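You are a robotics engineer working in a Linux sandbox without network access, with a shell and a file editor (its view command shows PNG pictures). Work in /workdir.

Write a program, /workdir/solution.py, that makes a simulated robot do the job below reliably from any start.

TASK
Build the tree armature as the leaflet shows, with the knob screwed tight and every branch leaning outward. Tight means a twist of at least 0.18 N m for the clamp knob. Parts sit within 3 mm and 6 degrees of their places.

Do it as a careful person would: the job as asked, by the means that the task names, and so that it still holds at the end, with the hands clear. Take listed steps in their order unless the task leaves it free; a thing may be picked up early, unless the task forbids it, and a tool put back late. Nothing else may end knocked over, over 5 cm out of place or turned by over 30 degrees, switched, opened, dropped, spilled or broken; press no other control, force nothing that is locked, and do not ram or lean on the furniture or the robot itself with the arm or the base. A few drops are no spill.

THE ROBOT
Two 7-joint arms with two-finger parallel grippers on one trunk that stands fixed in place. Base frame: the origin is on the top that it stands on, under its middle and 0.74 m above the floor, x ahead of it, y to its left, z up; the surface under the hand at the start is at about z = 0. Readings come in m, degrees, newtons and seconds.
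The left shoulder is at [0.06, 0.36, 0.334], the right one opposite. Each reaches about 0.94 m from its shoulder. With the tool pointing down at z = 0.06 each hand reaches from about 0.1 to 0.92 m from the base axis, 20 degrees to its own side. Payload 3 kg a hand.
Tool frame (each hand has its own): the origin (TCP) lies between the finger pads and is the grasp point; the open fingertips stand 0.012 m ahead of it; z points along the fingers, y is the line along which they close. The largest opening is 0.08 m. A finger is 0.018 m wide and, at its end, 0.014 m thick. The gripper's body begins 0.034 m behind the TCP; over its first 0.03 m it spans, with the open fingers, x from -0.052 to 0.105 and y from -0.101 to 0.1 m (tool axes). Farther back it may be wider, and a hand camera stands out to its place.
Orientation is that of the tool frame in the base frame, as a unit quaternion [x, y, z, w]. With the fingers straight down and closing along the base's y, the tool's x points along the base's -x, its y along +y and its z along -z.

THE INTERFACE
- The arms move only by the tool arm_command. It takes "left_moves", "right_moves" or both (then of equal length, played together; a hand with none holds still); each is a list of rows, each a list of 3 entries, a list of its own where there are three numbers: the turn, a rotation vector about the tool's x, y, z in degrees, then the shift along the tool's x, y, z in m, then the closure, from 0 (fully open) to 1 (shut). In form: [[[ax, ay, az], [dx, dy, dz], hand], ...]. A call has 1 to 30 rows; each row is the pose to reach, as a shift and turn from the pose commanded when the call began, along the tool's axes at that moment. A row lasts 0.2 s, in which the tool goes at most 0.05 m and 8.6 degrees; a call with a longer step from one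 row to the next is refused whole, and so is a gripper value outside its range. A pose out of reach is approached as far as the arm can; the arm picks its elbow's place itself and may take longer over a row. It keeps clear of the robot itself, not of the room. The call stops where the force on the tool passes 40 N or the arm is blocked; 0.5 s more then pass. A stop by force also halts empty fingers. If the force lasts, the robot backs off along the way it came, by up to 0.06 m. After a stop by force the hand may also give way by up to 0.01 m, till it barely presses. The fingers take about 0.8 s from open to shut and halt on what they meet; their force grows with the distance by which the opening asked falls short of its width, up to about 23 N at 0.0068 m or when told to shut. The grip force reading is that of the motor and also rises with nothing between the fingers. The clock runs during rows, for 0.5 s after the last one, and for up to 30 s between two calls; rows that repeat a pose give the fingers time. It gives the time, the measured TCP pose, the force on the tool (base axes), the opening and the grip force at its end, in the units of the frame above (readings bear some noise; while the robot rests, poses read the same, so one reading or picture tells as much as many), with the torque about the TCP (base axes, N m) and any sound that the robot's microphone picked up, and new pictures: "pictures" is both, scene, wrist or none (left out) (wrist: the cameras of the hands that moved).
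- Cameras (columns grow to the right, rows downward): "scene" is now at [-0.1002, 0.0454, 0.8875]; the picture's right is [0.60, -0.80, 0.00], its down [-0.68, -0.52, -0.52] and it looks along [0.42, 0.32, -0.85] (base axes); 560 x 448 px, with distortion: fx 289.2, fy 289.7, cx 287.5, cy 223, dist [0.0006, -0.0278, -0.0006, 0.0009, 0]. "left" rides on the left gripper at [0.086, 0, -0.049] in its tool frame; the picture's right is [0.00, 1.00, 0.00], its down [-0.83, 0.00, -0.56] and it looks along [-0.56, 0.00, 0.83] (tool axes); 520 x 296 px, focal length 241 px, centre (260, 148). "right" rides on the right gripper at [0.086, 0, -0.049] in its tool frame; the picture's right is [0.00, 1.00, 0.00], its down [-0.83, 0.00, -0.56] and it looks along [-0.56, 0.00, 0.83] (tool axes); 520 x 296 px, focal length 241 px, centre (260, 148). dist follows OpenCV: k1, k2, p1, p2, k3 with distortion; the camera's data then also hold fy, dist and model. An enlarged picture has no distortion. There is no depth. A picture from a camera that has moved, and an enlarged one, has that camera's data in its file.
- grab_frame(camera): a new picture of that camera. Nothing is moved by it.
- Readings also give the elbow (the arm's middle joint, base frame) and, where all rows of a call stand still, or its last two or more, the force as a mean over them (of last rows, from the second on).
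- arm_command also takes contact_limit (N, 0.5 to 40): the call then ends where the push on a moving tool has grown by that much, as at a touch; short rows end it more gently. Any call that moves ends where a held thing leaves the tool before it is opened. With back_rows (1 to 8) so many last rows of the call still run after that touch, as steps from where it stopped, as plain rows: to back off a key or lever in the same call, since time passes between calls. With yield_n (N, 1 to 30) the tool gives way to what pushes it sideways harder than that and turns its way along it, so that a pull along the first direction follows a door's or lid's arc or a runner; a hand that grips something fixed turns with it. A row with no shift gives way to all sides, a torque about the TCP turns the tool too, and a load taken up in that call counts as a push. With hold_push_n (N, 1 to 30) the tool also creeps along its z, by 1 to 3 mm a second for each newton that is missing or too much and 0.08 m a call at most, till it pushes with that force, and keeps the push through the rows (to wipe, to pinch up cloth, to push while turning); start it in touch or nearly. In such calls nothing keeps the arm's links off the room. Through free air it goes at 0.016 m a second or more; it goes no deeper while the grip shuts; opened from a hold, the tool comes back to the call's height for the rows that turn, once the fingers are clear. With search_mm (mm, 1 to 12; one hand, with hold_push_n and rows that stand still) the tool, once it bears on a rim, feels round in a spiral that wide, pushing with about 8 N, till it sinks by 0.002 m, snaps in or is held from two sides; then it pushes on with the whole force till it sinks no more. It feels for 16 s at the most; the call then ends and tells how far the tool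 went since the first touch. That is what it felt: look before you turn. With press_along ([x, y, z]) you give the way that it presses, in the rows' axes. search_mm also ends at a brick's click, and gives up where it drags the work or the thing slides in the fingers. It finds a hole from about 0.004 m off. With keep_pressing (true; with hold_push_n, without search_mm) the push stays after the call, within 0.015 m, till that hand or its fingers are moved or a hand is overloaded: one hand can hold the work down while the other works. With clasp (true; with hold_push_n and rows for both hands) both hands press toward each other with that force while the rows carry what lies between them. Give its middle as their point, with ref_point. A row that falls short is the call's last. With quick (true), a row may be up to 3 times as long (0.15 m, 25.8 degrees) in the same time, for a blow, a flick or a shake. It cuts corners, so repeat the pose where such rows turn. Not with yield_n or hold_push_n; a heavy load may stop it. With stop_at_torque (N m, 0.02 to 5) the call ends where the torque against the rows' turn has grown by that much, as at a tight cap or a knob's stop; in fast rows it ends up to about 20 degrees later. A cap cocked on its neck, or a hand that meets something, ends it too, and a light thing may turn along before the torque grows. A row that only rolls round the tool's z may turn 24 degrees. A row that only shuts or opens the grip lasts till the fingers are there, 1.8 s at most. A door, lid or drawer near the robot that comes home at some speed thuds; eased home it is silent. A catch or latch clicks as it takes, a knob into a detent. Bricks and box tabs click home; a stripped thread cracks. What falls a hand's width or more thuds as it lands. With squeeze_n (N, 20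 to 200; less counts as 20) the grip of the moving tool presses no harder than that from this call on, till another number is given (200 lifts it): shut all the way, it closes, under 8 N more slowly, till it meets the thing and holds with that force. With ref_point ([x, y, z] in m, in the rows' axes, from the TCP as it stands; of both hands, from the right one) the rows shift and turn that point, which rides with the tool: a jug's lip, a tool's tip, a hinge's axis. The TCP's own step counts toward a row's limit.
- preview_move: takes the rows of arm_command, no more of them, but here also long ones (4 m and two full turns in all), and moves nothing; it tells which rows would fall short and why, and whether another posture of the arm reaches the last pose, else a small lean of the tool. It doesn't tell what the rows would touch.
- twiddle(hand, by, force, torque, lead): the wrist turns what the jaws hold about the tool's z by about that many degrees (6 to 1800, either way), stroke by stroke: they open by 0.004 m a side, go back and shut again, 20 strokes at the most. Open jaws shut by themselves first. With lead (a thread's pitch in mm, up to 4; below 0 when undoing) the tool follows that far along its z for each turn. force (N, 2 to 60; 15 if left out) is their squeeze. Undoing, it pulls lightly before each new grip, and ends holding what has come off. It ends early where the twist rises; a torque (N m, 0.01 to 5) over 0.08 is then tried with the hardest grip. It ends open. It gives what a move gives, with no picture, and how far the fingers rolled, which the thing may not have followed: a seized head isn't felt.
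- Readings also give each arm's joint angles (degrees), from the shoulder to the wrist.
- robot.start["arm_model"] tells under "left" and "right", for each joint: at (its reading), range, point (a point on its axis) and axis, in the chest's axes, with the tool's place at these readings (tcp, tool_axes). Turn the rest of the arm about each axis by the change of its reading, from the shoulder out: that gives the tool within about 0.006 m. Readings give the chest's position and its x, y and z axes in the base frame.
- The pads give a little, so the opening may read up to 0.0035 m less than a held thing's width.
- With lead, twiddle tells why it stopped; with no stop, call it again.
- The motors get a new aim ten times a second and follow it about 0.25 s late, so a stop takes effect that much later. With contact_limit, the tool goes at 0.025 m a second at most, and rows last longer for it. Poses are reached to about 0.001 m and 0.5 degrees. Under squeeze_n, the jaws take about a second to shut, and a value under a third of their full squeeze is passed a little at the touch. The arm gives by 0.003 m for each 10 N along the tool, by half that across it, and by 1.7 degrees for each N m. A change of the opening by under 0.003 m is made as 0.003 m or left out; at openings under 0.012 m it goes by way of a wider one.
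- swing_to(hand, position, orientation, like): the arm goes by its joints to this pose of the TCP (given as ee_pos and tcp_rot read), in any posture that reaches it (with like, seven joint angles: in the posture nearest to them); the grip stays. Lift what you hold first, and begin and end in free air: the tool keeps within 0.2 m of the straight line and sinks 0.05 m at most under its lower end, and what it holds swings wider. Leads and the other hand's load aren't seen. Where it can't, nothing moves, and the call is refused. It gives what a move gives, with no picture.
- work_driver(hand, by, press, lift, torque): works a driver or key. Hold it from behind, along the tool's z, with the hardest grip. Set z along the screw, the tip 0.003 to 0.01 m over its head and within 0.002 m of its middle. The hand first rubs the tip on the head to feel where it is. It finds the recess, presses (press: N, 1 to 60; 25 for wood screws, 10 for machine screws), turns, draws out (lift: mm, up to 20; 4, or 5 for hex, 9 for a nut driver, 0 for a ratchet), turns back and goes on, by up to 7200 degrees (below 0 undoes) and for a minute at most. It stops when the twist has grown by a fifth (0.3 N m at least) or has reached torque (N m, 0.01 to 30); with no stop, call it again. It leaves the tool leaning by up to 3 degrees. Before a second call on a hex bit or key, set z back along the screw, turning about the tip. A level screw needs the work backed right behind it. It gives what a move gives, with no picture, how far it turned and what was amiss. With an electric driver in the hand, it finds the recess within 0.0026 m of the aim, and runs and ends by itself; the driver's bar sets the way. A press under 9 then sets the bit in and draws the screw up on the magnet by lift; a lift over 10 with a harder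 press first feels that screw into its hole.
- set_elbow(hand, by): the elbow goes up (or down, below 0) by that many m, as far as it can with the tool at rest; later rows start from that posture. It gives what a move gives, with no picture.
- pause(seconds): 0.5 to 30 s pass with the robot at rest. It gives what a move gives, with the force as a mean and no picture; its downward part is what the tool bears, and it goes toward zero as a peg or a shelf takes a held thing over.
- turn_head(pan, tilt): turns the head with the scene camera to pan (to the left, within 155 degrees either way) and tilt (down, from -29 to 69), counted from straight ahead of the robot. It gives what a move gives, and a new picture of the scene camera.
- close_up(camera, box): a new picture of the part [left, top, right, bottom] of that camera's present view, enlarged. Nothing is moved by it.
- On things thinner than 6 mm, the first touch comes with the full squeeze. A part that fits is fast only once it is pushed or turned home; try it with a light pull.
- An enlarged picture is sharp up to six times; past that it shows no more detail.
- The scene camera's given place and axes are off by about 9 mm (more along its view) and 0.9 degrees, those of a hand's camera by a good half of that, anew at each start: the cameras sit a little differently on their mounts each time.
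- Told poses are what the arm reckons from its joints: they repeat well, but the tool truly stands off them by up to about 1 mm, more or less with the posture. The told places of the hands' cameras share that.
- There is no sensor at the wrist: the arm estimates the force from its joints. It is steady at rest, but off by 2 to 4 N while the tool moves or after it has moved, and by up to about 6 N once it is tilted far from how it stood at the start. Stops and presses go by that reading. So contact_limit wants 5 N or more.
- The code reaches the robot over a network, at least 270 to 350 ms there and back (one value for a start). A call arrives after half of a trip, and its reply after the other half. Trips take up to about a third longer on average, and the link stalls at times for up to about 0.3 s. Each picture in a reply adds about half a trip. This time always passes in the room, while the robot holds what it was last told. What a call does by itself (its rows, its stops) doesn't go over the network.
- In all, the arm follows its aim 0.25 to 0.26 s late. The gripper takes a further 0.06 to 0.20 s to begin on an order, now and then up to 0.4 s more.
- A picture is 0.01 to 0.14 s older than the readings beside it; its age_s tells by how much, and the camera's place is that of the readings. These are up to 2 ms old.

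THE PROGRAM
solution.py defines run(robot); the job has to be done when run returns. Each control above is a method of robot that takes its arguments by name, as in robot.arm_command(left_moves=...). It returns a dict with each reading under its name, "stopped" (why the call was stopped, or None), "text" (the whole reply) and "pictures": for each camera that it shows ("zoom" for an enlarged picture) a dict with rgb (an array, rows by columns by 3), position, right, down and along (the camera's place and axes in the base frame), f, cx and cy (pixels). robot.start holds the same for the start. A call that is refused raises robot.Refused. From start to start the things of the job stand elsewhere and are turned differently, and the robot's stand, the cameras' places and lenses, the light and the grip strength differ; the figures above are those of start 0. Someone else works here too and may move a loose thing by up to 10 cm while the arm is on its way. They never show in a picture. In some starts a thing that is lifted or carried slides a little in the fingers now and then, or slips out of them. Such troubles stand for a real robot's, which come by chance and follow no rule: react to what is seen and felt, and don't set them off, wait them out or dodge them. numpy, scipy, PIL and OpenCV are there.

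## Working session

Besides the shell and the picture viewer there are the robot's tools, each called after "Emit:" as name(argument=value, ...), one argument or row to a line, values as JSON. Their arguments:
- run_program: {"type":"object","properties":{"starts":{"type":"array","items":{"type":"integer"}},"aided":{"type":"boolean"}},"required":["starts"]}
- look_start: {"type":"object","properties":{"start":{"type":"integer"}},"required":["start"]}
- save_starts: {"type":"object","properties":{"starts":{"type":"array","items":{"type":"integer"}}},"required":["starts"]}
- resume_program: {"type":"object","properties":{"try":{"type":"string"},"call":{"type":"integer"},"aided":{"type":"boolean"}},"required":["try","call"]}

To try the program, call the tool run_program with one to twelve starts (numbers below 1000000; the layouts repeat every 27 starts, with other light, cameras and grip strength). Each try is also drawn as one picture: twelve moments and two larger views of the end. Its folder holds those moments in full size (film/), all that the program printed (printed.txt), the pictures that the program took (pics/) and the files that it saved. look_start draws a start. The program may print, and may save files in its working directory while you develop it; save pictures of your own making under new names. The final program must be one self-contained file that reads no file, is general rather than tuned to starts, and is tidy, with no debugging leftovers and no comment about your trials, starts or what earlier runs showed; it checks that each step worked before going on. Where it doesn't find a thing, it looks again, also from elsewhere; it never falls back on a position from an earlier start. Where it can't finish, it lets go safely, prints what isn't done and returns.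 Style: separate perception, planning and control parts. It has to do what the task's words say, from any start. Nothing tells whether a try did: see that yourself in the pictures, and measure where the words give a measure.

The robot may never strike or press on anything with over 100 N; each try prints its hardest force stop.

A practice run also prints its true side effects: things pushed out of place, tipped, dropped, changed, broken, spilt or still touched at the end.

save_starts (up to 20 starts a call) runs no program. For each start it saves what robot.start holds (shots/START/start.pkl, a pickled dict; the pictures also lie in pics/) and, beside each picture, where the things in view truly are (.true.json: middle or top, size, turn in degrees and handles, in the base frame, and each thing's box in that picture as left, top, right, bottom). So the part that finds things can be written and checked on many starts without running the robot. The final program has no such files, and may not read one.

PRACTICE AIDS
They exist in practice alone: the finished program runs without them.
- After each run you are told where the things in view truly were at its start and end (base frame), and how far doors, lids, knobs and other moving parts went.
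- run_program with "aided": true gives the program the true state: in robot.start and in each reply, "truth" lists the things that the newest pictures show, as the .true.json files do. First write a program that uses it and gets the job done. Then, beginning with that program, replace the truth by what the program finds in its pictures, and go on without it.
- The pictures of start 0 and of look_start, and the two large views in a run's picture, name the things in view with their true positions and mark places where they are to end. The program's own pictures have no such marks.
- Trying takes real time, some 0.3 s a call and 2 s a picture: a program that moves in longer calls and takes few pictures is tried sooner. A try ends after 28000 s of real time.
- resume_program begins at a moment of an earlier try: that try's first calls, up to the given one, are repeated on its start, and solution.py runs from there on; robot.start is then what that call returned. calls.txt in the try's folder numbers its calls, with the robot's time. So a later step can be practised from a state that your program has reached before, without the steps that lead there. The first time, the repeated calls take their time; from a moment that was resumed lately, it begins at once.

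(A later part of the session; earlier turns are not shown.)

```bash
cd /workdir; cat src/c2_scene.py; cat dev/logwrap.py; cat dev/mk.sh; ls runs | tail -30
```

```text
def best_fit(view, kind, guess, slack, others):
    """Fits a thing on the table; where its outline hides its turn, every turn is tried."""
    pivot = frame(apply(guess, kind.shape.middle))
    if (kind not in RINGS and kind is not SPACER) or lean(guess) > 45:
        return fit([view], kind.shape, guess, slack, others, pivot)
    slack = np.r_[slack[:5], 6]
    matches = [fit([view], kind.shape, guess @ turn(Z, angle), slack, others, pivot) for angle in range(0, 90, 15)]
    return max(matches, key=lambda match: match.support)


def sightings_of(views, thing, slack, others, most):
    """Fits a thing in the views that show it best, and gives the sightings and their support."""
    def merit(view):
        shown = len(visible_samples(view, thing.shape, thing.pose, others)[0])
        return shown * view.scale(thing.middle) * unit(view.pose[:3, 3] - thing.middle)[2]

    merits = np.array([merit(view) for view in views])
    chosen = [views[i] for i in np.argsort(-merits)[:most] if merits[i] > 0.2 * merits.max()]
    sightings = [(view, thing, best_fit(view, thing.kind, thing.pose, slack, others)) for view in chosen]
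    sightings.sort(key=lambda sighting: -sighting[2].support)
    support = np.mean([match.support for _, _, match in sightings[:2]] or 0)
    return [s for s in sightings if s[2].support > 0.4 and distance(s[2].pose, sightings[0][2].pose) < 25], support


class Scene:
    """The things of the job, and where they are believed to be."""

    def __init__(self):
        self.board, self.holder = Thing('board', BOARD), Thing('holder', HOLDER)
        self.leaflet, self.spacer, self.knob = Thing('leaflet', LEAFLET), Thing('spacer', SPACER), Thing('knob', KNOB)
        self.rings = [Thing(f'{size} ring', kind) for size, kind in zip(('large', 'medium', 'small'), RINGS)]
        self.lower_hub, self.upper_hub = Thing('four-way hub', FOUR_WAY_HUB), Thing('two-way hub', TWO_WAY_HUB)
        self.post = Thing('post', POST, self.holder, shift(116.3, -8.5, 5))
        slots = [shift(38 * i - 120, -9, 5) @ turn(Z, 90) @ turn(Y, 3) for i in range(6)]
        self.long_branches = [Thing('long branch', LONG_BRANCH, self.holder, slot) for slot in slots[:4]]
        self.short_branches = [Thing('short branch', SHORT_BRANCH, self.holder, slot) for slot in slots[4:]]
        self.small_parts = [*self.rings, self.lower_hub, self.upper_hub, self.spacer, self.knob]
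        self.branches = self.long_branches + self.short_branches
        self.things = [self.board, self.leaflet, self.holder, *self.small_parts, self.post, *self.branches]

    def known(self, *without):
        return [thing for thing in self.things if thing.pose is not None and thing not in without]

    def missing(self):
        return [thing for thing in self.things if thing.local is None]

    def group(self, base):
        """A thing with all that it carries: the members, and their joint shape."""
        members, shape = [thing for thing in self.things if thing.rides_on(base)], Shape()
        for member in members:
            shape.join(member.shape, inverse(base.pose) @ member.pose)
        return members, shape

    def identify(self, views, thing, least, error=3, most=4):
        """Finds a missing thing on the table, apart from the known ones. Gives its sightings, if any."""
        best, best_worth, others = [], 0, self.known(thing)
        free = [(score, pose) for score, pose in spot(views, thing.kind, others, 12)
                if all(other.gap([pose[:3, 3] + 8 * Z])[0] > 6 for other in others)]
        for score, pose in free[:4]:
            if score + 1 > best_worth:
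                thing.pose = pose
                sightings, support = sightings_of(views, thing, error * ON_TABLE, self.known(thing), most)
                if support > least and score + support > best_worth:
                    best, best_worth = sightings, score + support
        thing.pose = best[0][2].pose if best else None
        if best and any(other.carrier is thing for other in self.things):
            self.orient(views, thing)
            best, _ = sightings_of(views, thing, ON_TABLE, self.known(thing), most)
        return best

    def orient(self, views, base):
        """Tells by what a thing carries which way round it stands."""
        members, shape = self.group(base)
        matches = [fit(views, shape, pose, (6, 2, 0, 0, 0, 1), self.known(*members), pose)
                   for pose in (base.pose @ turn(Z, angle) for angle in range(0, 360, base.kind.symmetry))]
        base.pose = max(matches, key=lambda match: match.support).pose

    def doubt(self, views, part, pose):
        """What speaks against a fallen part's pose: its colour, its place, or that it was missed there."""
        others, kind = self.known(part), part.kind
        inside, outline = apply(pose, kind.inside), apply(pose, part.shape.samples[:, 0])
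        coloured = np.sort([view.sample(view.colour(kind.colour), inside[None]).mean() for view in views])
        sunken = np.min([other.gap(inside) for other in others if other is not self.post], axis=0) < -1
        floating = min(outline[:, 2].min(), *(other.gap(outline).min() for other in others))
        strayed = np.linalg.norm((pose - part.missed_at[0])[:2, 3])
        return (0.4 * max(0.7 - coloured[-2:].mean(), 0) + 0.4 * sunken.mean() + max(strayed - 200, 0) / 2000
                + max(floating - 3, -outline[:, 2].min() - 2, 0) / 40 + 0.04 * (kind.settled(pose) is None)
                + 0.08 * sum(distance(pose, missed) < 8 for missed in part.missed_at))

    def weigh(self, views, part, guess):
        """The best pose of a fallen part round a guess, after its worth."""
        rated = [(match.support * (match.count > 0.4 * len(part.shape.samples)) - self.doubt(views, part, match.pose),
                  match.pose) for match in free_fits(views, part.kind, guess, self.known(part))]
        return max(rated, key=first)

    def recover(self, views, part, least):
        """Finds a part that has fallen or been moved, however and on whatever it lies."""
        others, kind, near = self.known(part), part.kind, part.missed_at[0][:3, 3]
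        guesses = part.likely + part.missed_at
        for rest, ground in itertools.product(kind.rests, (0, 22, 45)):
            guesses += [pose for _, pose in spot_outline(views, kind.shape, raised(rest, ground), near, others)]
        if kind.outside.size:
            guesses += [pose @ turn(Z, angle) for _, pose in spot(views, kind, others, 2) for angle in (0, 45)]
        rated = sorted((self.weigh(views, part, pose) for pose in guesses), key=first)
        rated += [self.weigh(views, part, pose) for _, pose in rated[-3:]]
        best, pose = max(rated, key=first)
        if best > least:
            part.pose, part.views = pose, list(views)
            part.likely = [pose for worth, pose in sorted(rated, key=first)[-8:] if worth > best - 0.2]

    def reconsider(self, view, part):
        """Weighs the likely poses of a fallen part again, with one more view."""
        part.views.append(view)
        rivals = [pose for pose in part.likely if np.linalg.norm(apply(pose, part.shape.middle) - part.middle) < 30]
        _, part.pose = max((self.weigh(part.views, part, pose) for pose in [part.pose, *rivals]), key=first)

    def calibrate(self, views):
        """Finds all things in views from all round, and corrects the cameras' mounts by them."""
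        for camera in {view.camera for view in views}:
            camera.white = table_colour([view for view in views if view.camera is camera])
        sightings = self.identify(views, self.board, 0.4, error=6, most=8)
        if sightings:
            adjust(sightings, [self.board])
            sightings, _ = sightings_of(views, self.board, 2 * ON_TABLE, [], 8)
        sightings += self.find(views, 0.4)
        sure = [sighting for sighting in sightings if sighting[1] is not self.leaflet]
        if sure:
            adjust(sure, self.known())

    def find(self, views, least):
        """Looks for the missing things, and gives the sightings of those that stand as at first."""
        sightings = []
        for thing in self.missing():
            if not thing.missed_at or thing in (self.board, self.holder):
                sightings += self.identify(views, thing, least)
            elif len(views) > 2:
                self.recover(views, thing, least)
        return sightings

    def shows(self, view, thing):
        return len(visible_samples(view, thing.shape, thing.pose, self.known(thing))[0]) >= 30

    def refit(self, view, thing, slack, pivot=None, whole=False):
        """Corrects a thing's pose from a view, and tells whether the view bears it out."""
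        members, shape = self.group(thing) if whole else ([thing], thing.shape)
        others, best, least = self.known(*members), None, 0
        for widening in (1, 2, 4):
            if thing.carrier is None and not whole:
                match = best_fit(view, thing.kind, thing.pose, widening * slack, others)
            else:
                match = fit([view], shape, thing.pose, widening * slack, others, pivot)
            if match.support > SURE and match.support - 0.08 * widening > least:
                best, least = match.pose, match.support - 0.08 * widening
            if least > 0.65:
                break
        if best is not None:
            thing.pose = best
        return best is not None

    def verify(self, view, thing):
        """Refits a thing with the freedom that its way of standing leaves it."""
        if thing.carrier is None:
            if thing.views:
                self.reconsider(view, thing)
            settled = thing.kind.settled(thing.pose)
            if settled is None:
                return self.refit(view, thing, SEATED_SLACK)
            thing.pose = settled
            return self.refit(view, thing, STANDING_SLACK, whole=thing is self.holder)
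        if thing is self.post:
            return self.refit(view, thing, POST_SLACK, thing.pose @ shift(z=20), whole=True)
        return self.refit(view, thing, SEATED_SLACK)


# ---- development wrapper (not part of the final program)
import pickle as _pickle, traceback as _tb, time as _time
np.set_printoptions(precision=1, suppress=True, linewidth=200)
class _Log:
    def __init__(s, robot):
        s._r = robot; s.start = robot.start; s.Refused = robot.Refused; s._f = open('log.pkl', 'wb'); s._t = open('trace.txt', 'w'); s.n = -1; s.clock = 0; s._w('start', {}, robot.start)
    def say(s, *a): print('%d %.0fs' % (s.n, s.clock), *a, file=s._t, flush=True)
    def _w(s, name, kw, r):
        if name != 'fit': s.n += 1
        if isinstance(r, dict):
            s.clock = r.get('clock', s.clock)
            r = dict(r); r['pictures'] = {k: dict(p, rgb=cv2.imencode('.png', p['rgb'], [cv2.IMWRITE_PNG_COMPRESSION, 1])[1]) for k, p in (r.get('pictures') or {}).items()}
        _pickle.dump((name, kw, r), s._f); s._f.flush()
    def __getattr__(s, name):
        def call(**kw):
            try: r = getattr(s._r, name)(**kw)
            except s.Refused as e:
                s._w(name, kw, str(e)); s.say('REFUSED', name, e); raise
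            s._w(name, kw, r)
            if r.get('stopped') and not kw.get('contact_limit'): s.say('STOPPED', name, r['stopped'][:150])
            if name == 'set_elbow': s.say('  elbow', np.array(r[kw['hand'] + '_joint angles']))
            if 'fall short' in r['text']: s.say('  preview', r['text'][:200])
            for line in r['text'].split('\n'):
                if any(w in line for w in ('thud', 'click', 'crack', 'sound')): s.say('SOUND', line[:120])
            return r
        return call
def _hook(cls, name, after):
    f = getattr(cls, name)
    def g(*a, **k):
        try: r = f(*a, **k)
        except Trouble as e:
            if not getattr(e, 'told', 0): _L.say('TROUBLE', name, e); e.told = 1
            raise
        after(r, *a, **k); return r
    setattr(cls, name, g)
def _state(h): r = h.link.reading; return 'at %s F %s w %.1f' % (h.pose[:3, 3], np.array(r[h.side + '_contact_force']), h.opening)
def _install():
    fit0 = fit; last = []
    def fit1(*a, **k): m = fit0(*a, **k); last.append(m); return m
    globals()['fit'] = fit1
    refit0 = Scene.refit
    def refit1(s, view, thing, slack, pivot=None, whole=False):
        before = thing.pose; snap = [t.pose for t in s.things]; last.clear()
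        ok = refit0(s, view, thing, slack, pivot, whole); m = max(last, key=lambda m: m.support); p = before if pivot is None else pivot
        _L._w('fit', dict(n=view.n, mount=view.camera.mount, white=view.camera.white, tool=view.tool, opening=view.opening, poses=snap, thing=s.things.index(thing), slack=slack, pivot=pivot, whole=whole,
                          members=[i for i, t in enumerate(s.things) if (t.rides_on(thing) if whole else t is thing)], result=m.pose, support=m.support, held=isinstance(thing.carrier, Hand)), None)
        _L.say('  fit', 'held' if isinstance(thing.carrier, Hand) else '', thing.name, '%.2f/%d' % (m.support, m.count), difference(p, m.pose @ inverse(before) @ p), 'at', m.pose[:3, 3], '' if ok else 'FAILED'); return ok
    Scene.refit = refit1
    def looked(v, h, *a, **k): v.n = _L.n; v.opening = h.opening
    _hook(Hand, 'look', looked)
    _hook(Hand, 'glide', lambda r, h, g, *a, **k: np.abs(difference(h.pose, g)).max() > 0.6 and _L.say('  glide err', difference(g, h.pose)))
    _hook(Hand, 'feel', lambda r, h, g, *a, **k: _L.say('  feel err', difference(g, h.pose), _state(h), (r or '')[:60]))
    _hook(Hand, 'hop', lambda r, h, g, q: np.abs(q - h.link.reading[h.side + '_joint angles']).max() > 12 and _L.say('  swing', q, h.link.reading[h.side + '_joint angles']))
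    _hook(Hand, 'screw', lambda r, h, *a, **k: _L.say('  screw', r, _state(h), h.link.reading['stopped']))
    _hook(Job, 'reach', lambda r, j, p, *a, **k: _L.say('REACH', p.name, r.hand.side, 'tilt %.0f yaw %.0f cost %.1f' % (180 - lean(r.goal), heading(r.goal), r.cost), np.array(r.hand.link.reading[r.hand.side + '_joint angles'])))
    _hook(Hand, 'grasp', lambda r, h, *a: _L.say('  grip', _state(h), h.link.reading[h.side + '_gripper_force']))
    _hook(Job, 'insert', lambda r, j, h, st, seat, *a: _L.say('INSERT', st.part.name, r, a, 'tilt %.0f' % (180 - lean(h.pose)), difference(st.pose(seat, st.release), st.part.pose)))
    _hook(Hand, 'order', lambda *a, **k: None)
    _hook(Job, 'search', lambda r, j, *a, **k: None)
    _hook(Job, 'tighten', lambda r, j: _L.say('TIGHT', j.scene.knob.local[:3, 3]))
    _hook(Job, 'make_room', lambda r, j, p, *a: _L.say('MADE ROOM', p.name))
    _hook(Job, 'follow', lambda r, j, ro: r or _L.say('NOWAY', ro.hand.side, ro.cost, ro.goal is not None and ro.goal[:3, 3]))
    _hook(Job, 'mount', lambda r, j, st: _L.say('MOUNTED', st.part.name, 'wall %.0f' % (_time.time() - _T0)))
    _hook(Scene, 'find', lambda r, s, v, *a: v and _L.say('FIND', [(t.name[:9], t.pose[:2, 3].round()) for t in dict.fromkeys(x[1] for x in r) if t.pose is not None], 'missing', [t.name for t in s.missing()]))
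    recover0 = Scene.recover
    def recover1(s, views, part, least):
        snap = [t.pose for t in s.things]; last.clear(); t0 = _time.time(); recover0(s, views, part, least)
        _L._w('fit', dict(n=-1, recover=_L.n, views=[(v.n, v.camera.mount, v.camera.white, v.tool, v.opening) for v in views], poses=snap, thing=s.things.index(part), likely=part.likely, missed=part.missed_at, result=part.pose, least=least), None)
        top = sorted(last, key=lambda m: -m.support)[:4]
        _L.say('RECOVER', part.name, len(views), part.pose is not None and '%s lean %.0f' % (part.middle, lean(part.pose)), ['%.2f/%d %s' % (m.support, m.count, apply(m.pose, part.shape.middle).round()) for m in top], '%.0fs' % (_time.time() - t0))
    Scene.recover = recover1
    def drop(h, when):
        key = (h.load.name, when) if h.load else None
        if key in _DROPS:
            _DROPS.remove(key); _L.say('INJECTED DROP', key, h.load.middle)
            for c in (1 - min(h.opening + 25, 80) / 80, 1): h.link.call('arm_command', **{h.side + '_moves': [[[0, 0, 0], [0, 0, 0], c]] * 3})
            h.play([h.aim])
    swing0, load0 = Hand.swing, Job.sight_load
    def swing1(h, *a): drop(h, 'high'); r = swing0(h, *a); drop(h, 'arrive'); return r
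    def load1(j, h): drop(h, 'hover'); return load0(j, h)
    Hand.swing, Job.sight_load = swing1, load1
    glide0 = Hand.glide
    def glide1(h, g, *a):
        lifting = h.load is not None and getattr(h, 'fresh', 0); h.fresh = 0
        if lifting and (h.load.name, 'low') in _DROPS: glide0(h, raised(h.aim, 40)); drop(h, 'low')
        r = glide0(h, g, *a)
        if lifting: drop(h, 'lift')
        return r
    Hand.glide = glide1
    _hook(Hand, 'grasp', lambda r, h, *a: setattr(h, 'fresh', 1))
    _hook(Job, 'set_down', lambda r, j, st: _L.say('SET DOWN', st.part.name, st.part.middle))
    _hook(Scene, 'verify', lambda r, s, v, t: t.views and _L.say('  verified', t.name, r, t.middle, 'lean %.0f' % lean(t.pose)))
_PLANS = {}
_DROPS = []
_RANDOM = []
_run = run
def run(robot):
    global _L, _T0
    _T0 = _time.time(); _L = _Log(robot); _install()
    _DROPS.extend(_PLANS.get(int(round(abs(sum(robot.start['right_ee_pos']) + 2 * sum(robot.start['left_ee_pos'])) * 200)), []))
    _rng = np.random.default_rng(int(abs(sum(robot.start['right_ee_pos']) + 2 * sum(robot.start['left_ee_pos'])) * 1e4))
    for _names, _whens in _RANDOM: _DROPS.append((str(_rng.choice(_names)), str(_rng.choice(_whens))))
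    _L.say('PLAN', _DROPS)
    try: _run(_L)
    except Exception: _L.say(_tb.format_exc()); print(_tb.format_exc()[-100:])
    print('clock %.0f wall %.0f calls %d' % (_L.clock, _time.time() - _T0, _L.n))
#!/bin/bash
cd /workdir
cat src/a_geometry.py src/b_models.py src/c_perception.py src/c2_scene.py src/d1_kinematics.py src/d2_planner.py $(ls src/e_*.py src/f_*.py 2>/dev/null) > tmp/k.py
if [ "$1" = dev ]; then cat tmp/k.py dev/logwrap.py > solution.py; fi
if [ "$1" = final ]; then cp tmp/k.py solution.py; fi
018_start39
018_start4
018_start5
018_start6
018_start7
018_start8
019_start0
019_start1
019_start2
019_start3
019_start36
019_start38
019_start39
019_start4
019_start5
019_start6
019_start7
019_start8
020_start54
020_start55
020_start57
020_start58
020_start59
020_start60
020_start62
020_start63
020_start64
020_start65
020_start66
020_start67
```

```bash
cd /workdir/runs; for r in 020_*; do echo "== $r"; grep -B3 "INSERT.*False" $r/trace.txt | cut -c1-230 | head -30; done
```

```text
== 020_start54
118 232s   fit held large ring 0.95/148 [-0.1  0.1  0.5  0.   0.   0.4] at [371.5 128.8 227.4] 
120 240s   feel err [ -0.1  -1.2 -28.1   0.2   0.2   0.1] at [371.4 130.1 180.8] F [-0.3 -0.9 -0.2] w 56.6 stopped in row 16 (right hand): the force on the tool change
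121 242s   glide err [ 0.2  1.4 -0.1  0.   0.   0.1]
121 242s INSERT large ring False ((0, 0),) tilt 0 [ -0.2  -0.4 107.    0.2  -0.2  -0.2]
== 020_start55
373 822s   fit held long branch 0.92/60 [-0.1 -0.8 -2.4 -0.2 -0.3  0.2] at [403.8 214.5 150.4] 
375 828s   feel err [ -0.8   0.5 -20.4   0.2  -0.2   0.1] at [396.4 164.1 200. ] F [ 0.6 -1.3  1.7] w 9.5 stopped in row 9 (left hand): the force on the tool changed 
376 829s   glide err [ 1.4 -0.7 -0.5  0.  -0.   0. ]
376 829s INSERT long branch False ((0, 0),) tilt 0 [ 0.  -0.2 47.5 -0.2 -0.2 -0.1]
--
381 831s   fit held long branch 0.93/58 [ 0.  -0.  -1.6 -0.2  0.1 -0.2] at [403.7 214.1 148.7] 
382 834s   glide err [ 1.1 -0.5 -0.2 -0.1 -0.1 -0.2]
383 836s   feel err [  0.8  -1.  -23.2  -0.    0.   -0.2] at [395.3 163.7 199.6] F [ 0.7  0.3 -0.7] w 9.5 stopped in row 8 (left hand): the force on the tool changed 
384 838s INSERT long branch False ((0, 0),) tilt 1 [ 0.1 -0.6 43.7  0.1 -0.1  0.2]
--
388 840s   fit  four-way hub 0.00/0 [ 0.  0.  0. -0.  0.  0.] at [411.5 254.8  95.9] FAILED
389 840s   fit held long branch 0.95/79 [ 0.2  0.  -2.3 -0.   0.4 -0.1] at [404.4 213.  147.9] 
391 845s   feel err [ -0.4   0.6 -21.3  -0.4   0.3  -0. ] at [397.1 165.  200.9] F [ 0.2 -1.2  0.5] w 9.5 stopped in row 9 (left hand): the force on the tool changed 
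392 847s INSERT long branch False ((1.2, 0),) tilt 1 [ 1.8  1.9 45.4  0.5  0.3  0. ]
--
397 849s   fit held long branch 0.96/57 [ 0.2 -0.  -1.9  0.   0.5  0. ] at [405.  214.8 148.8] 
399 854s   feel err [ -0.3  -0.2 -23.6   0.   -0.3   0.1] at [397.  166.2 201.9] F [ 1.6 -1.4  0. ] w 9.5 stopped in row 8 (left hand): the force on the tool changed 
400 856s   glide err [ 1.1  0.   0.7  0.2 -0.  -0. ]
400 856s INSERT long branch False ((-1.2, 0),) tilt 2 [-0.5 -0.1 42.9 -0.2 -0.4 -0.1]
--
404 858s   fit  four-way hub 0.00/0 [ 0.  0. -0.  0.  0. -0.] at [411.1 254.2  96. ] FAILED
405 858s   fit held long branch 0.93/58 [ 0.3 -0.  -3.   0.2  0.6  0.2] at [404.6 214.9 149.4] 
407 863s   feel err [ -0.3   0.  -22.8   0.4  -0.   -0.1] at [398.3 165.6 201.4] F [ 0.2 -0.9  0.1] w 9.5 stopped in row 8 (left hand): the force on the tool changed 
408 865s INSERT long branch False ((0, 1.2),) tilt 2 [ 0.3  0.2 44.6 -0.4  0.1  0.1]
== 020_start57
== 020_start58
== 020_start59
== 020_start60
442 983s   glide err [ 0.7 -0.2  0.4 -0.2 -0.1 -0.1]
443 986s   feel err [ -0.1  -0.1 -16.6  -0.1  -0.2  -0.1] at [360.3  54.2 202.3] F [-0.3 -2.3 -0.4] w 9.5 stopped in row 10 (left hand): the force on the tool changed
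444 987s   glide err [ 0.2 -0.9  0.3 -0.  -0.  -0. ]
444 987s INSERT long branch False ((0, 0),) tilt 1 [ 0.3 -1.3 50.3  0.2 -0.2  0.1]
--
448 989s   fit  four-way hub 0.00/0 [ 0.  0.  0.  0. -0. -0.] at [385.5 140.2  96.9] FAILED
449 989s   fit held long branch 0.95/64 [-0.2 -0.   3.7  0.3 -0.5  0.5] at [373.2 100.5 143.7] 
451 995s   feel err [  0.3   0.1 -16.2  -0.1   0.1   0.2] at [360.2  51.8 200.9] F [ 0.2 -2.5  0.6] w 9.5 stopped in row 10 (left hand): the force on the tool changed
452 996s INSERT long branch False ((0, 0),) tilt 2 [-1.3 -0.9 50.3 -0.1  0.2 -0.1]
== 020_start62
== 020_start63
== 020_start64
== 020_start65
364 852s   fit  four-way hub 0.00/0 [ 0.  0. -0.  0.  0. -0.] at [374. 145.  97.] FAILED
365 852s   fit held long branch 0.88/64 [-0.3 -0.1 -3.3 -0.2 -0.8  0. ] at [369.9 188.4 149.2] 
367 858s   feel err [ -0.1  -0.1 -21.5  -0.   -0.2   0.2] at [360.  236.6 199.8] F [0.9 1.9 0.6] w 9.6 stopped in row 8 (left hand): the force on the tool changed 
368 860s INSERT long branch False ((0, 0),) tilt 1 [ 0.6  0.  47.2  0.  -0.2 -0.2]
--
372 861s   fit  four-way hub 0.00/0 [-0.  0.  0. -0. -0. -0.] at [373.3 144.9  96.5] FAILED
373 861s   fit held long branch 0.95/56 [ 0.1 -0.1 -0.7  0.2  0.1  0.1] at [368.2 186.6 147.9] 
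375 867s   feel err [  0.2  -0.5 -22.1   0.2   0.1  -0.2] at [362.3 236.5 199.5] F [1.2 0.9 1.4] w 9.6 stopped in row 8 (left hand): the force on the tool changed 
376 869s INSERT long branch False ((0, 0),) tilt 1 [ 0.  -0.1 45.3 -0.   0.3  0.1]
== 020_start66
== 020_start67
326 738s   fit held long branch 0.82/76 [-0.3 -0.   2.1 -0.6 -0.9 -1. ] at [422.2 286.5 144.2] 
328 744s   feel err [ -0.3  -1.5 -15.4  -0.    0.3  -0.1] at [419.9 333.3 200.6] F [2.9 1.5 1.8] w 9.5 stopped in row 10 (left hand): the force on the tool changed
329 746s   glide err [ 0.6  1.7  0.1 -0.1 -0.1 -0. ]
329 746s INSERT long branch False ((0, 0),) tilt 1 [-1.3  0.7 51.1  0.1  0.2  0.1]
--
381 825s   fit  four-way hub 0.98/65 [-0.  -0.1 -0.1 -0.3  0.7 -0.3] at [425.1 242.5  97.3] 
382 825s   fit held long branch 0.93/81 [-0.2  0.1 -0.3  0.1 -0.4  0.1] at [383.6 240.1 149.9] 
384 830s   feel err [  0.2   0.3 -18.2   0.3   0.    0.2] at [337.9 243.3 204.3] F [2.4 0.1 0. ] w 9.5 stopped in row 9 (left hand): the force on the tool changed 
385 832s INSERT long branch False ((0, 0),) tilt 3 [ 1.3  0.3 48.3  0.  -0.1 -0.2]
```

```bash
cd /workdir/runs; awk '$1>=360 && $1<=425' 020_start55/trace.txt | cut -c1-200; cd ../dev; cat fits.py | head -50
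```

```text
361 803s   fit  holder 0.94/326 [ 0.3 -0.4 -1.1  0.1  0.   0.1] at [422.3 528.   -1.1] 
362 803s   fit  long branch 0.98/92 [-0.3  0.  -0.1 -0.  -0.2  0.1] at [411.7 531.    3.8] 
364 810s   feel err [-0.3 -0.3  0.1  0.1  0.1  0.1] at [462.8 546.5  87.2] F [ 0.4 -0.4  0.6] w 17.5 
364 810s REACH long branch left tilt 3 yaw -163 cost 0.1 [-29.   12.4   3.8 146.   -3.   24.5  -5.4]
365 812s   grip at [462.7 546.6  87.3] F [0.2 0.  0.7] w 9.0 37.3
367 816s   glide err [-0.  -0.6  0.  -0.   0.  -0. ]
371 822s   fit  board 1.00/49 [0.8 1.2 0.3 0.  0.  0.3] at [410.9 254.2   0.3] 
372 822s   fit  post 0.88/67 [-0.  -0.  -0.1 -1.5 -0.2  0.7] at [410.9 254.2  25.1] 
372 822s   fit  four-way hub 0.00/0 [ 0.  0.  0.  0.  0. -0.] at [410.8 255.   96.2] FAILED
373 822s   fit held long branch 0.92/60 [-0.1 -0.8 -2.4 -0.2 -0.3  0.2] at [403.8 214.5 150.4] 
375 828s   feel err [ -0.8   0.5 -20.4   0.2  -0.2   0.1] at [396.4 164.1 200. ] F [ 0.6 -1.3  1.7] w 9.5 stopped in row 9 (left hand): the force on the tool changed 
376 829s   glide err [ 1.4 -0.7 -0.5  0.  -0.   0. ]
376 829s INSERT long branch False ((0, 0),) tilt 0 [ 0.  -0.2 47.5 -0.2 -0.2 -0.1]
378 831s   glide err [ 0.8 -0.5 -0.4 -0.2  0.1  0.1]
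379 831s   fit  board 0.92/50 [ 0.1 -0.5  0.1 -0.   0.  -0.3] at [411.3 254.2   0.1] 
380 831s   fit  post 0.89/73 [ 0.1 -0.  -0.1 -0.8 -0.   0.2] at [411.4 254.5  24.8] 
380 831s   fit  four-way hub 0.00/0 [ 0.  0. -0. -0.  0.  0.] at [411.1 254.3  96. ] FAILED
381 831s   fit held long branch 0.93/58 [ 0.  -0.  -1.6 -0.2  0.1 -0.2] at [403.7 214.1 148.7] 
382 834s   glide err [ 1.1 -0.5 -0.2 -0.1 -0.1 -0.2]
383 836s   feel err [  0.8  -1.  -23.2  -0.    0.   -0.2] at [395.3 163.7 199.6] F [ 0.7  0.3 -0.7] w 9.5 stopped in row 8 (left hand): the force on the tool changed 
384 838s INSERT long branch False ((0, 0),) tilt 1 [ 0.1 -0.6 43.7  0.1 -0.1  0.2]
386 840s   glide err [ 0.8  0.5  0.4 -0.1 -0.1 -0.2]
387 840s   fit  board 0.96/51 [-0.7 -0.5  0.  -0.  -0.  -0.1] at [411.7 253.4   0. ] 
388 840s   fit  post 0.89/90 [-0.   0.1  0.   1.5  0.2  0.1] at [411.7 253.1  24.7] 
388 840s   fit  four-way hub 0.00/0 [ 0.  0.  0. -0.  0.  0.] at [411.5 254.8  95.9] FAILED
389 840s   fit held long branch 0.95/79 [ 0.2  0.  -2.3 -0.   0.4 -0.1] at [404.4 213.  147.9] 
391 845s   feel err [ -0.4   0.6 -21.3  -0.4   0.3  -0. ] at [397.1 165.  200.9] F [ 0.2 -1.2  0.5] w 9.5 stopped in row 9 (left hand): the force on the tool changed 
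392 847s INSERT long branch False ((1.2, 0),) tilt 1 [ 1.8  1.9 45.4  0.5  0.3  0. ]
394 849s   glide err [ 0.7  0.5  0.1 -0.  -0.1  0. ]
395 849s   fit  board 1.00/49 [-0.1  0.3  0.  -0.  -0.   0.1] at [411.3 253.3   0. ] 
396 849s   fit  post 0.94/69 [ 0.1  0.1 -0.1 -0.6 -0.1  0.3] at [411.2 253.2  24.7] 
396 849s   fit  four-way hub 0.00/0 [ 0.  0.  0.  0.  0. -0.] at [411.1 254.1  95.8] FAILED
397 849s   fit held long branch 0.96/57 [ 0.2 -0.  -1.9  0.   0.5  0. ] at [405.  214.8 148.8] 
399 854s   feel err [ -0.3  -0.2 -23.6   0.   -0.3   0.1] at [397.  166.2 201.9] F [ 1.6 -1.4  0. ] w 9.5 stopped in row 8 (left hand): the force on the tool changed 
400 856s   glide err [ 1.1  0.   0.7  0.2 -0.  -0. ]
400 856s INSERT long branch False ((-1.2, 0),) tilt 2 [-0.5 -0.1 42.9 -0.2 -0.4 -0.1]
402 858s   glide err [1.1 0.1 0.5 0.1 0.3 0.1]
403 858s   fit  board 0.98/49 [ 0.2 -0.1  0.2 -0.  -0.  -0.1] at [411.4 253.5   0.2] 
404 858s   fit  post 0.93/74 [ 0.  -0.1 -0.1 -0.1  0.   0.2] at [411.3 253.5  24.8] 
404 858s   fit  four-way hub 0.00/0 [ 0.  0. -0.  0.  0. -0.] at [411.1 254.2  96. ] FAILED
405 858s   fit held long branch 0.93/58 [ 0.3 -0.  -3.   0.2  0.6  0.2] at [404.6 214.9 149.4] 
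407 863s   feel err [ -0.3   0.  -22.8   0.4  -0.   -0.1] at [398.3 165.6 201.4] F [ 0.2 -0.9  0.1] w 9.5 stopped in row 8 (left hand): the force on the tool changed 
408 865s INSERT long branch False ((0, 1.2),) tilt 2 [ 0.3  0.2 44.6 -0.4  0.1  0.1]
411 866s   fit  board 0.90/50 [ 0.8  0.1  0.2 -0.   0.  -0.2] at [411.5 254.3   0.2] 
412 866s   fit  post 0.92/74 [ 0.1 -0.1  0.  -0.3 -0.   0.1] at [411.4 254.5  24.8] 
412 866s   fit  four-way hub 0.00/0 [ 0.  0.  0.  0.  0. -0.] at [411.2 254.9  96. ] FAILED
413 866s   fit held long branch 0.95/60 [ 0.2  0.  -3.1 -0.1  0.5 -0.1] at [404.1 214.  150.1] 
414 870s   glide err [ 0.6 -0.3 -0.3 -0.5  0.2  0.2]
415 873s   feel err [-0.7 -0.1 -9.  -0.5  0.3  0.2] at [395.7 166.1 187. ] F [ 1.5 -1.6  0. ] w 9.5 stopped in row 11 (left hand): the force on the tool changed
415 873s INSERT long branch True ((0, -1.2),) tilt 2 [ 0.  -0.3  5.3  0.5  0.3 -0.2]
417 876s   glide err [ 0.8 -0.1  0.3  0.2 -0.  -0. ]
418 876s   fit  board 0.96/48 [-0.9  0.6  0.2 -0.  -0.   0.3] at [410.7 253.5   0.2] 
419 876s   fit  post 0.90/124 [ 0.1  0.1  0.1 -0.1 -0.3 -1.6] at [410.4 253.7  24.8] 
419 876s   fit  long branch 0.96/76 [0.4 0.1 0.8 0.2 0.3 0.3] at [402.6 211.2  99.8] 
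419 876s MOUNTED long branch wall 2412
420 879s   glide err [ 1.   0.3  0.   0.6  0.  -0. ]
423 885s   glide err [ 0.6  0.  -0.2  0.1 -0.2  0.3]
425 886s   fit  holder 0.98/283 [ 0.1 -0.2 -0.9  0.   0.1  0.1] at [422.2 527.8  -0.9] 
import sys,time,pickle,os; sys.path.insert(0,'/workdir/dev'); sys.path.insert(0,'/workdir/tmp')
import cv2,glob,numpy as np
import k,draw
from k import *
np.set_printoptions(precision=1,suppress=True,linewidth=200)
def read(run):
    run=sorted(glob.glob(f'/workdir/runs/{run}'))[0]; C=[]; F=[]
    with open(run+'/log.pkl','rb') as f:
        while True:
            try: n,kw,r=pickle.load(f)
            except (EOFError,pickle.UnpicklingError): break
            if n=='fit': F.append(kw)
            else: C.append((n,kw,r))
    return C,F
class Cam: pass
def view_of(C,f):
    p=dict(C[f['n']][2]['pictures']['zoom']); p['rgb']=cv2.imdecode(p['rgb'],1); c=Cam(); c.mount,c.white=f['mount'],f['white']
    return View(p,c,f['tool'],f['opening'])
def setup(f):
    sc=Scene()
    for t,p in zip(sc.things,f['poses']): t.carrier=None; t.local=p
    t=sc.things[f['thing']]; mem=[sc.things[i] for i in f['members']]; shape=Shape()
    for m in mem: shape.join(m.shape,inverse(t.pose)@m.pose)
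    return sc,t,shape,sc.known(*mem)
NAMES=[t.name for t in Scene().things]
def show(C,f,pose=None,s=1.3,txt=''):
    v=view_of(C,f); sc,t,shape,others=setup(f); im=draw.base(v,s); draw.dots(im,k,v,shape,f['result'] if pose is None else pose,others,s)
    cv2.putText(im,f"{f['n']} {t.name} {f['support']:.2f} {txt}",(4,16),0,0.55,(255,0,0),2); return im
def truth_of(C,n,name):
    return [t for t in C[n][2].get('truth') or [] if name.split()[0] in t['name'] and name.split()[-1] in t['name']]
if __name__=='__main__':
    ims=[]
    for a in sys.argv[1:]:
        run,*ns=a.split(':'); C,F=read(run)
        for n in ns:
            n,_,nm=n.partition('/'); ims+=[show(C,f) for f in F if f['n']==int(n) and nm in NAMES[f['thing']]][-1:]
    draw.grid(ims,2)
```

```bash
cd /workdir/runs; for r in 020_*; do echo "== $r"; grep -E "REACH (long|short)|INSERT (long|short)|fit held (long|short)|fit  (four|two)-way" $r/trace.txt | cut -c1-130 | tail -32 | grep -A3 REACH | grep -v '^--' | head -24; done | head -120
```

```text
== 020_start54
== 020_start55
340 772s REACH long branch left tilt 18 yaw -163 cost 1.9 [-31.1  17.3   2.3 134.2  -6.1  45.9  -6.6]
348 784s   fit  four-way hub 1.00/92 [-0.3 -0.  -0.2  0.4 -0.1 -0.1] at [411.9 253.5  96.3] 
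349 784s   fit held long branch 0.86/81 [ 0.1 -0.5 -0.3 -0.   0.1 -0. ] at [421.9 295.9 144.6] 
351 790s INSERT long branch True ((0, 0),) tilt 15 [ 0.5 -0.4 -0.2  0.1  0.1 -0.1]
364 810s REACH long branch left tilt 3 yaw -163 cost 0.1 [-29.   12.4   3.8 146.   -3.   24.5  -5.4]
372 822s   fit  four-way hub 0.00/0 [ 0.  0.  0.  0.  0. -0.] at [410.8 255.   96.2] FAILED
373 822s   fit held long branch 0.92/60 [-0.1 -0.8 -2.4 -0.2 -0.3  0.2] at [403.8 214.5 150.4] 
376 829s INSERT long branch False ((0, 0),) tilt 0 [ 0.  -0.2 47.5 -0.2 -0.2 -0.1]
428 893s REACH short branch left tilt 2 yaw -163 cost 1.3 [-20.   12.6  -0.2 153.6  -0.5  16.1  -2.8]
436 904s   fit  two-way hub 0.96/49 [ 0.1 -0.  -0.   0.1  0.3  0.5] at [412.  253.6 146.3] 
437 904s   fit held short branch 0.96/50 [-0.  -0.3 -1.7  0.5 -0.1  0.2] at [415.8 279.9 197.9] 
439 911s INSERT short branch True ((0, 0),) tilt 0 [ 1.  -1.1  1.  -0.1 -0.3 -0.1]
452 932s REACH short branch left tilt 17 yaw -163 cost 0.1 [ -9.1  15.6  -5.3 143.4   3.5  38.7  -0.2]
460 943s   fit  two-way hub 0.95/39 [-0.1  0.  -0.2 -0.1 -0.4  0.2] at [411.1 254.4 146.9] 
461 943s   fit held short branch 0.90/52 [ 0.  -0.7  2.3  0.2  0.1 -0.3] at [407.3 229.4 195.1] 
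463 949s INSERT short branch True ((0, 0),) tilt 15 [-0.1 -0.4 -2.5 -0.4  0.2  0. ]
== 020_start57
300 727s REACH long branch left tilt 18 yaw -178 cost 2.6 [-32.1  22.7  -7.1 125.8 -10.8  46.9 -28. ]
308 740s   fit  four-way hub 0.99/67 [ 0.2 -0.5  0.1  0.   0.2 -0.2] at [400.2 166.7  97. ] 
309 740s   fit held long branch 0.91/80 [ 0.1  0.1  3.  -0.4  0.8  0.2] at [396.1 208.5 145. ] 
311 746s INSERT long branch True ((0, 0),) tilt 15 [-0.8 -0.2 -2.5 -0.   0.3 -0. ]
324 769s REACH long branch left tilt 3 yaw -177 cost 2.8 [-31.   16.2  -6.8 139.8   0.   26.5 -34.6]
816 3370s REACH long branch left tilt 12 yaw -176 cost 1.5 [-33.5  12.8   2.5 149.4  34.5   8.8 -61.2]
824 3383s   fit  four-way hub 0.00/0 [ 0. -0.  0. -0.  0. -0.] at [400.  167.2  97.2] FAILED
825 3383s   fit held long branch 0.98/80 [-0.2 -0.1 -0.4  0.2 -0.5 -0.1] at [355.8 165.1 147.3] 
827 3390s INSERT long branch True ((0, 0),) tilt 14 [-0.4  0.6 -1.1  0.1  0.3  0.2]
840 3412s REACH long branch left tilt 3 yaw -177 cost 0.0 [-24.7  11.6  -5.2 147.2  -0.3  24.2 -26.3]
848 3423s   fit  four-way hub 0.99/68 [-0.  -0.2 -0.3 -0.4  0.2 -0.1] at [399.6 167.4  96.3] 
849 3423s   fit held long branch 0.81/123 [-0.2 -0.6  3.6  0.1 -0.5  0.1] at [444.7 172.3 142.5] 
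851 3430s INSERT long branch True ((0, 0),) tilt 2 [-0.1 -0.1 -3.7 -0.2  0.1  0.2]
864 3451s REACH short branch left tilt 2 yaw -176 cost 1.7 [-25.9  10.8  -2.  156.5  -3.2  14.9 -20.6]
872 3463s   fit  two-way hub 0.89/49 [ 0.1 -0.1 -0.   0.   0.8  0.3] at [400.  168.6 147.4] 
873 3463s   fit held short branch 0.84/48 [-0.1 -0.6 -0.7  0.2 -0.2 -0.9] at [398.5 195.8 196.4] 
875 3470s INSERT short branch True ((0, 0),) tilt 2 [-0.3 -0.5  0.9 -0.  -0.1  0.1]
888 3493s REACH short branch left tilt 18 yaw -176 cost 0.0 [-13.9  12.3  -6.9 149.2  -6.6  35.6 -10.8]
896 3504s   fit  two-way hub 0.98/43 [-0.1  0.  -0.3 -0.  -0.7  0.4] at [399.2 170.8 147.2] 
897 3504s   fit held short branch 0.98/48 [-0.  -0.4 -0.1  0.2 -0.1 -0.1] at [400.6 145.9 199. ] 
899 3511s INSERT short branch True ((0, 0),) tilt 12 [-0.7  0.2 -0.2  0.2  0.   0.1]
== 020_start58
359 857s REACH long branch left tilt 18 yaw 169 cost 1.9 [-27.8  26.1  -5.8 120.3 -13.4  47.6 -33.9]
367 868s   fit  four-way hub 0.96/152 [ 0.   0.  -0.1  0.1 -0.1 -0. ] at [373.1 124.6  95.6] 
368 868s   fit held long branch 0.78/79 [ 0.3  0.   6.2  0.1  1.5 -1.5] at [412.3 130.8 141.2] 
370 875s INSERT long branch True ((0, 0),) tilt 14 [ 0.  -0.3 -1.2 -0.   0.5  0.1]
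383 896s REACH long branch left tilt 12 yaw 169 cost 1.3 [-28.5  17.9  -2.9 139.7  34.8  15.8 -74.9]
391 908s   fit  four-way hub 1.00/21 [-0.  -0.   0.  -0.   0.1 -0.1] at [374.9 125.5  95.2] 
392 908s   fit held long branch 0.92/79 [-0.  -0.5 -1.9 -0.2 -0.1 -0.2] at [335.  119.7 148.1] 
394 914s INSERT long branch True ((0, 0),) tilt 16 [0.1 0.1 1.8 0.2 0.3 0. ]
407 936s REACH long branch left tilt 3 yaw 169 cost 2.7 [-24.9  16.4  -4.9 139.7  -1.1  26.3 -39.3]
415 949s   fit  four-way hub 0.00/0 [-0. -0. -0.  0. -0.  0.] at [374.1 125.3  95.6] FAILED
416 949s   fit held long branch 0.98/62 [-0.1 -0.4 -3.1  0.1 -0.3 -0.1] at [369.7 169.4 147.9] 
418 956s INSERT long branch True ((0, 0),) tilt 1 [ 0.4 -0.4  2.7 -0.1 -0.   0.1]
431 978s REACH long branch left tilt 2 yaw 169 cost 0.1 [-20.2  13.3  -5.9 144.8  -0.3  23.7 -36.6]
439 989s   fit  four-way hub 0.00/0 [ 0. -0.  0.  0. -0. -0.] at [373.4 125.4  95.6] FAILED
440 989s   fit held long branch 0.94/63 [-0.1 -0.4 -1.9 -0.1 -0.3  0.1] at [379.7  82.4 147.8] 
442 996s INSERT long branch True ((0, 0),) tilt 1 [ 0.9  0.4  1.7  0.2  0.  -0.1]
455 1018s REACH short branch left tilt 2 yaw 170 cost 1.6 [-25.2  12.5  -0.8 153.8  -6.   15.6 -30.3]
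463 1031s   fit  two-way hub 0.98/51 [ 0.3 -0.1 -0.3 -0.1  0.7  1. ] at [374.1 125.8 146.1] 
464 1031s   fit held short branch 0.96/49 [-0.  -0.2 -0.7  0.1 -0.1 -0.7] at [370.3 151.  196.6] 
466 1037s INSERT short branch True ((0, 0),) tilt 1 [-0.1 -1.1  0.1  0.  -0.2  0.1]
479 1060s REACH short branch left tilt 18 yaw 169 cost 0.9 [-11.4  13.   -7.2 148.8 -12.8  34.2 -18. ]
487 1071s   fit  two-way hub 0.96/50 [-0.1 -0.1 -0.2  0.2 -0.6 -0.3] at [373.  125.7 146. ] 
488 1071s   fit held short branch 0.92/48 [-0.2 -0.7  0.8 -0.  -0.2 -0.2] at [378.7 100.5 195.9] 
490 1078s INSERT short branch True ((0, 0),) tilt 15 [ 0.2  0.7 -1.3 -0.2  0.   0.1]
== 020_start59
334 775s REACH long branch left tilt 18 yaw 168 cost 1.9 [-38.3  30.   -1.4 113.2 -17.9  49.6 -38.4]
342 788s   fit  four-way hub 0.99/71 [-0.  -0.1  0.  -0.4  0.  -0. ] at [402.4 262.5  97.6] 
343 788s   fit held long branch 0.84/121 [ 0.2 -0.2  1.1 -0.2 -0.1 -0.7] at [396.6 305.8 145.5] 
345 794s INSERT long branch True ((0, 0),) tilt 16 [-0.3 -0.1 -2.2  0.2  0.2  0.1]
358 816s REACH long branch left tilt 18 yaw 168 cost 2.3 [-34.5  26.3  -3.1 119.8 -16.6  47.2 -36.4]
366 828s   fit  four-way hub 0.95/48 [-0.1  0.1 -0.  -0.  -0.6  0.1] at [401.3 265.6  97.6] 
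367 828s   fit held long branch 0.93/120 [ 0.  -0.  -1.2  0.1  0.1  0.1] at [406.2 222.9 149.8] 
369 834s INSERT long branch True ((0, 0),) tilt 13 [ 0.6  0.4  0.5  0.3 -0.   0.1]
382 855s REACH long branch left tilt 12 yaw 169 cost 1.2 [-36.2  18.   -0.3 138.8  32.8  17.2 -78.7]
390 866s   fit  four-way hub 0.00/0 [0. 0. 0. 0. 0. 0.] at [402.1 263.9  97.5] FAILED
391 866s   fit held long branch 0.90/109 [-0.2 -0.3 -1.  -0.5 -0.5 -0.1] at [358.4 259.7 148. ] 
393 872s INSERT long branch True ((0, 0),) tilt 15 [ 0.2  1.  -0.2  0.2  0.1 -0.2]
406 893s REACH long branch left tilt 3 yaw 169 cost 0.0 [-35.3  16.3   0.3 139.6  -5.9  26.1 -40.9]
414 904s   fit  four-way hub 0.99/68 [ 0.  -0.  -0.5  0.1  0.  -0. ] at [402.5 262.3  96.8] 
415 904s   fit held long branch 0.75/129 [-0.1  0.4  0.5 -0.1 -0.2 -0.5] at [445.5 268.6 146. ] 
417 910s INSERT long branch True ((0, 0),) tilt 1 [ 0.4 -0.2 -0.5 -0.1  0.2 -0.1]
430 931s REACH short branch left tilt 2 yaw 169 cost 1.5 [-35.3  14.8  -0.3 149.3  -5.4  17.6 -41.5]
438 944s   fit  two-way hub 1.00/37 [-0.  -0.  -0.   0.1  0.6  0.6] at [402.7 262.9 147.2] 
439 944s   fit held short branch 0.79/76 [ 0.2 -0.4 -1.  -0.1  0.2 -0.5] at [402.2 290.4 197.8] 
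441 950s INSERT short branch True ((0, 0),) tilt 0 [-0.2 -1.   1.3  0.2  0.2 -0. ]
454 971s REACH short branch left tilt 18 yaw 169 cost 0.1 [-24.3  14.4  -4.6 145.9 -18.6  34.8 -23.3]
462 982s   fit  two-way hub 0.97/37 [-0.2  0.1 -0.  -0.1 -0.6  0.1] at [402.6 263.3 147.9] 
463 982s   fit held short branch 0.79/48 [-0.1  0.3 -0.3 -0.2 -0.1  0.4] at [405.9 238.  197.9] 
465 988s INSERT short branch True ((0, 0),) tilt 15 [ 0.8  0.3 -0.5  0.2 -0.1 -0.2]
== 020_start60
333 785s REACH long branch left tilt 18 yaw 161 cost 1.6 [-17.6  26.1 -13.7 121.5 -10.5  45.3 -41.2]
341 797s   fit  four-way hub 0.98/150 [-0.   0.   0.   0.1  0.1 -0. ] at [385.  138.6  97.1] 
342 797s   fit held long branch 0.96/82 [ 0.  -0.2  1.8  0.  -0.4 -0.4] at [425.7 127.1 145.2] 
344 804s INSERT long branch True ((0, 0),) tilt 16 [ 0.4  0.5 -3.  -0.   0.2  0. ]
357 826s REACH long branch left tilt 12 yaw 161 cost 1.2 [-32.9  17.3   2.3 140.   30.9  16.6 -78.6]
384 887s REACH long branch left tilt 13 yaw 162 cost 1.6 [-27.9  17.5  -1.4 140.5  37.1  14.6 -82.1]
392 899s   fit  four-way hub 0.00/0 [ 0.  0. -0. -0. -0. -0.] at [388.2 138.5  97.1] FAILED
393 899s   fit held long branch 0.89/62 [ 0.  -0.7 -2.2  0.   0.2  0.1] at [350.4 149.7 151.3] 
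395 905s INSERT long branch True ((0, 0),) tilt 18 [-0.3  0.8  0.9  0.2  0.1 -0.3]
408 927s REACH long branch left tilt 3 yaw 161 cost 2.6 [-22.1  15.5  -6.2 140.9  -0.8  25.7 -45.8]
416 939s   fit  four-way hub 1.00/31 [-0.1 -0.   0.1  0.3  0.7 -0. ] at [385.4 139.2  96.7] 
417 939s   fit held long branch 0.97/65 [ 0.3 -0.2  2.7  0.2  0.6 -0.3] at [401.6 177.3 144.9] 
419 946s INSERT long branch True ((0, 0),) tilt 1 [ 0.1 -0.5 -3.1 -0.1  0.2  0.1]
432 968s REACH long branch left tilt 3 yaw 162 cost 0.4 [-25.7  12.3   0.1 146.   -5.2  23.8 -39.2]
440 980s   fit  four-way hub 0.00/0 [-0.  0.  0.  0. -0. -0.] at [386.  140.8  97. ] FAILED
441 980s   fit held long branch 0.90/81 [-0.3  0.3  2.2 -0.2 -0.8 -0.5] at [374.6  99.2 145.2] 
444 987s INSERT long branch False ((0, 0),) tilt 1 [ 0.3 -1.3 50.3  0.2 -0.2  0.1]
472 1026s REACH short branch left tilt 2 yaw 162 cost 1.6 [-25.2  11.5  -0.8 155.4  -6.1  15.1 -38.1]
480 1039s   fit  two-way hub 1.00/41 [-0.2  0.  -0.1  0.   0.2  0.5] at [385.7 139.2 146.8] 
481 1039s   fit held short branch 0.96/51 [-0.1 -0.4 -1.   0.  -0.2 -0.8] at [394.4 164.3 198.1] 
483 1045s INSERT short branch True ((0, 0),) tilt 0 [-0.3 -1.2  0.7  0.1  0.  -0.1]
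496 1067s REACH short branch left tilt 17 yaw 162 cost 0.1 [-17.3  11.1  -1.8 151.6 -19.2  32.8 -20.1]
504 1079s   fit  two-way hub 0.98/45 [-0.2  0.1  0.2 -0.2 -0.8  0.4] at [385.  138.7 147.2] 
505 1079s   fit held short branch 0.92/51 [ 0.  -0.3  0.7 -0.1  0.1 -1.3] at [377.9 115.2 196.2] 
== 020_start62
290 674s REACH long branch left tilt 18 yaw 167 cost 1.9 [-22.7  19.7  -7.7 131.1 -14.   43.4 -31.7]
298 686s   fit  four-way hub 0.89/89 [-0.  -0.2  0.2  0.2  0.6 -0. ] at [405.1 245.4  95.9] 
299 686s   fit held long branch 0.90/79 [ 0.2 -0.3 -1.8 -0.2  0.3  0.1] at [399.4 288.8 147.2] 
301 692s INSERT long branch True ((0, 0),) tilt 16 [ 0.1 -0.9  2.9  0.   0.2 -0.1]
```

```bash
cd /workdir/dev; python fits.py 020_start55:372/post:373/long:349/long:348/post 020_start58:368/long:416/long
```

```text
(no output)
```

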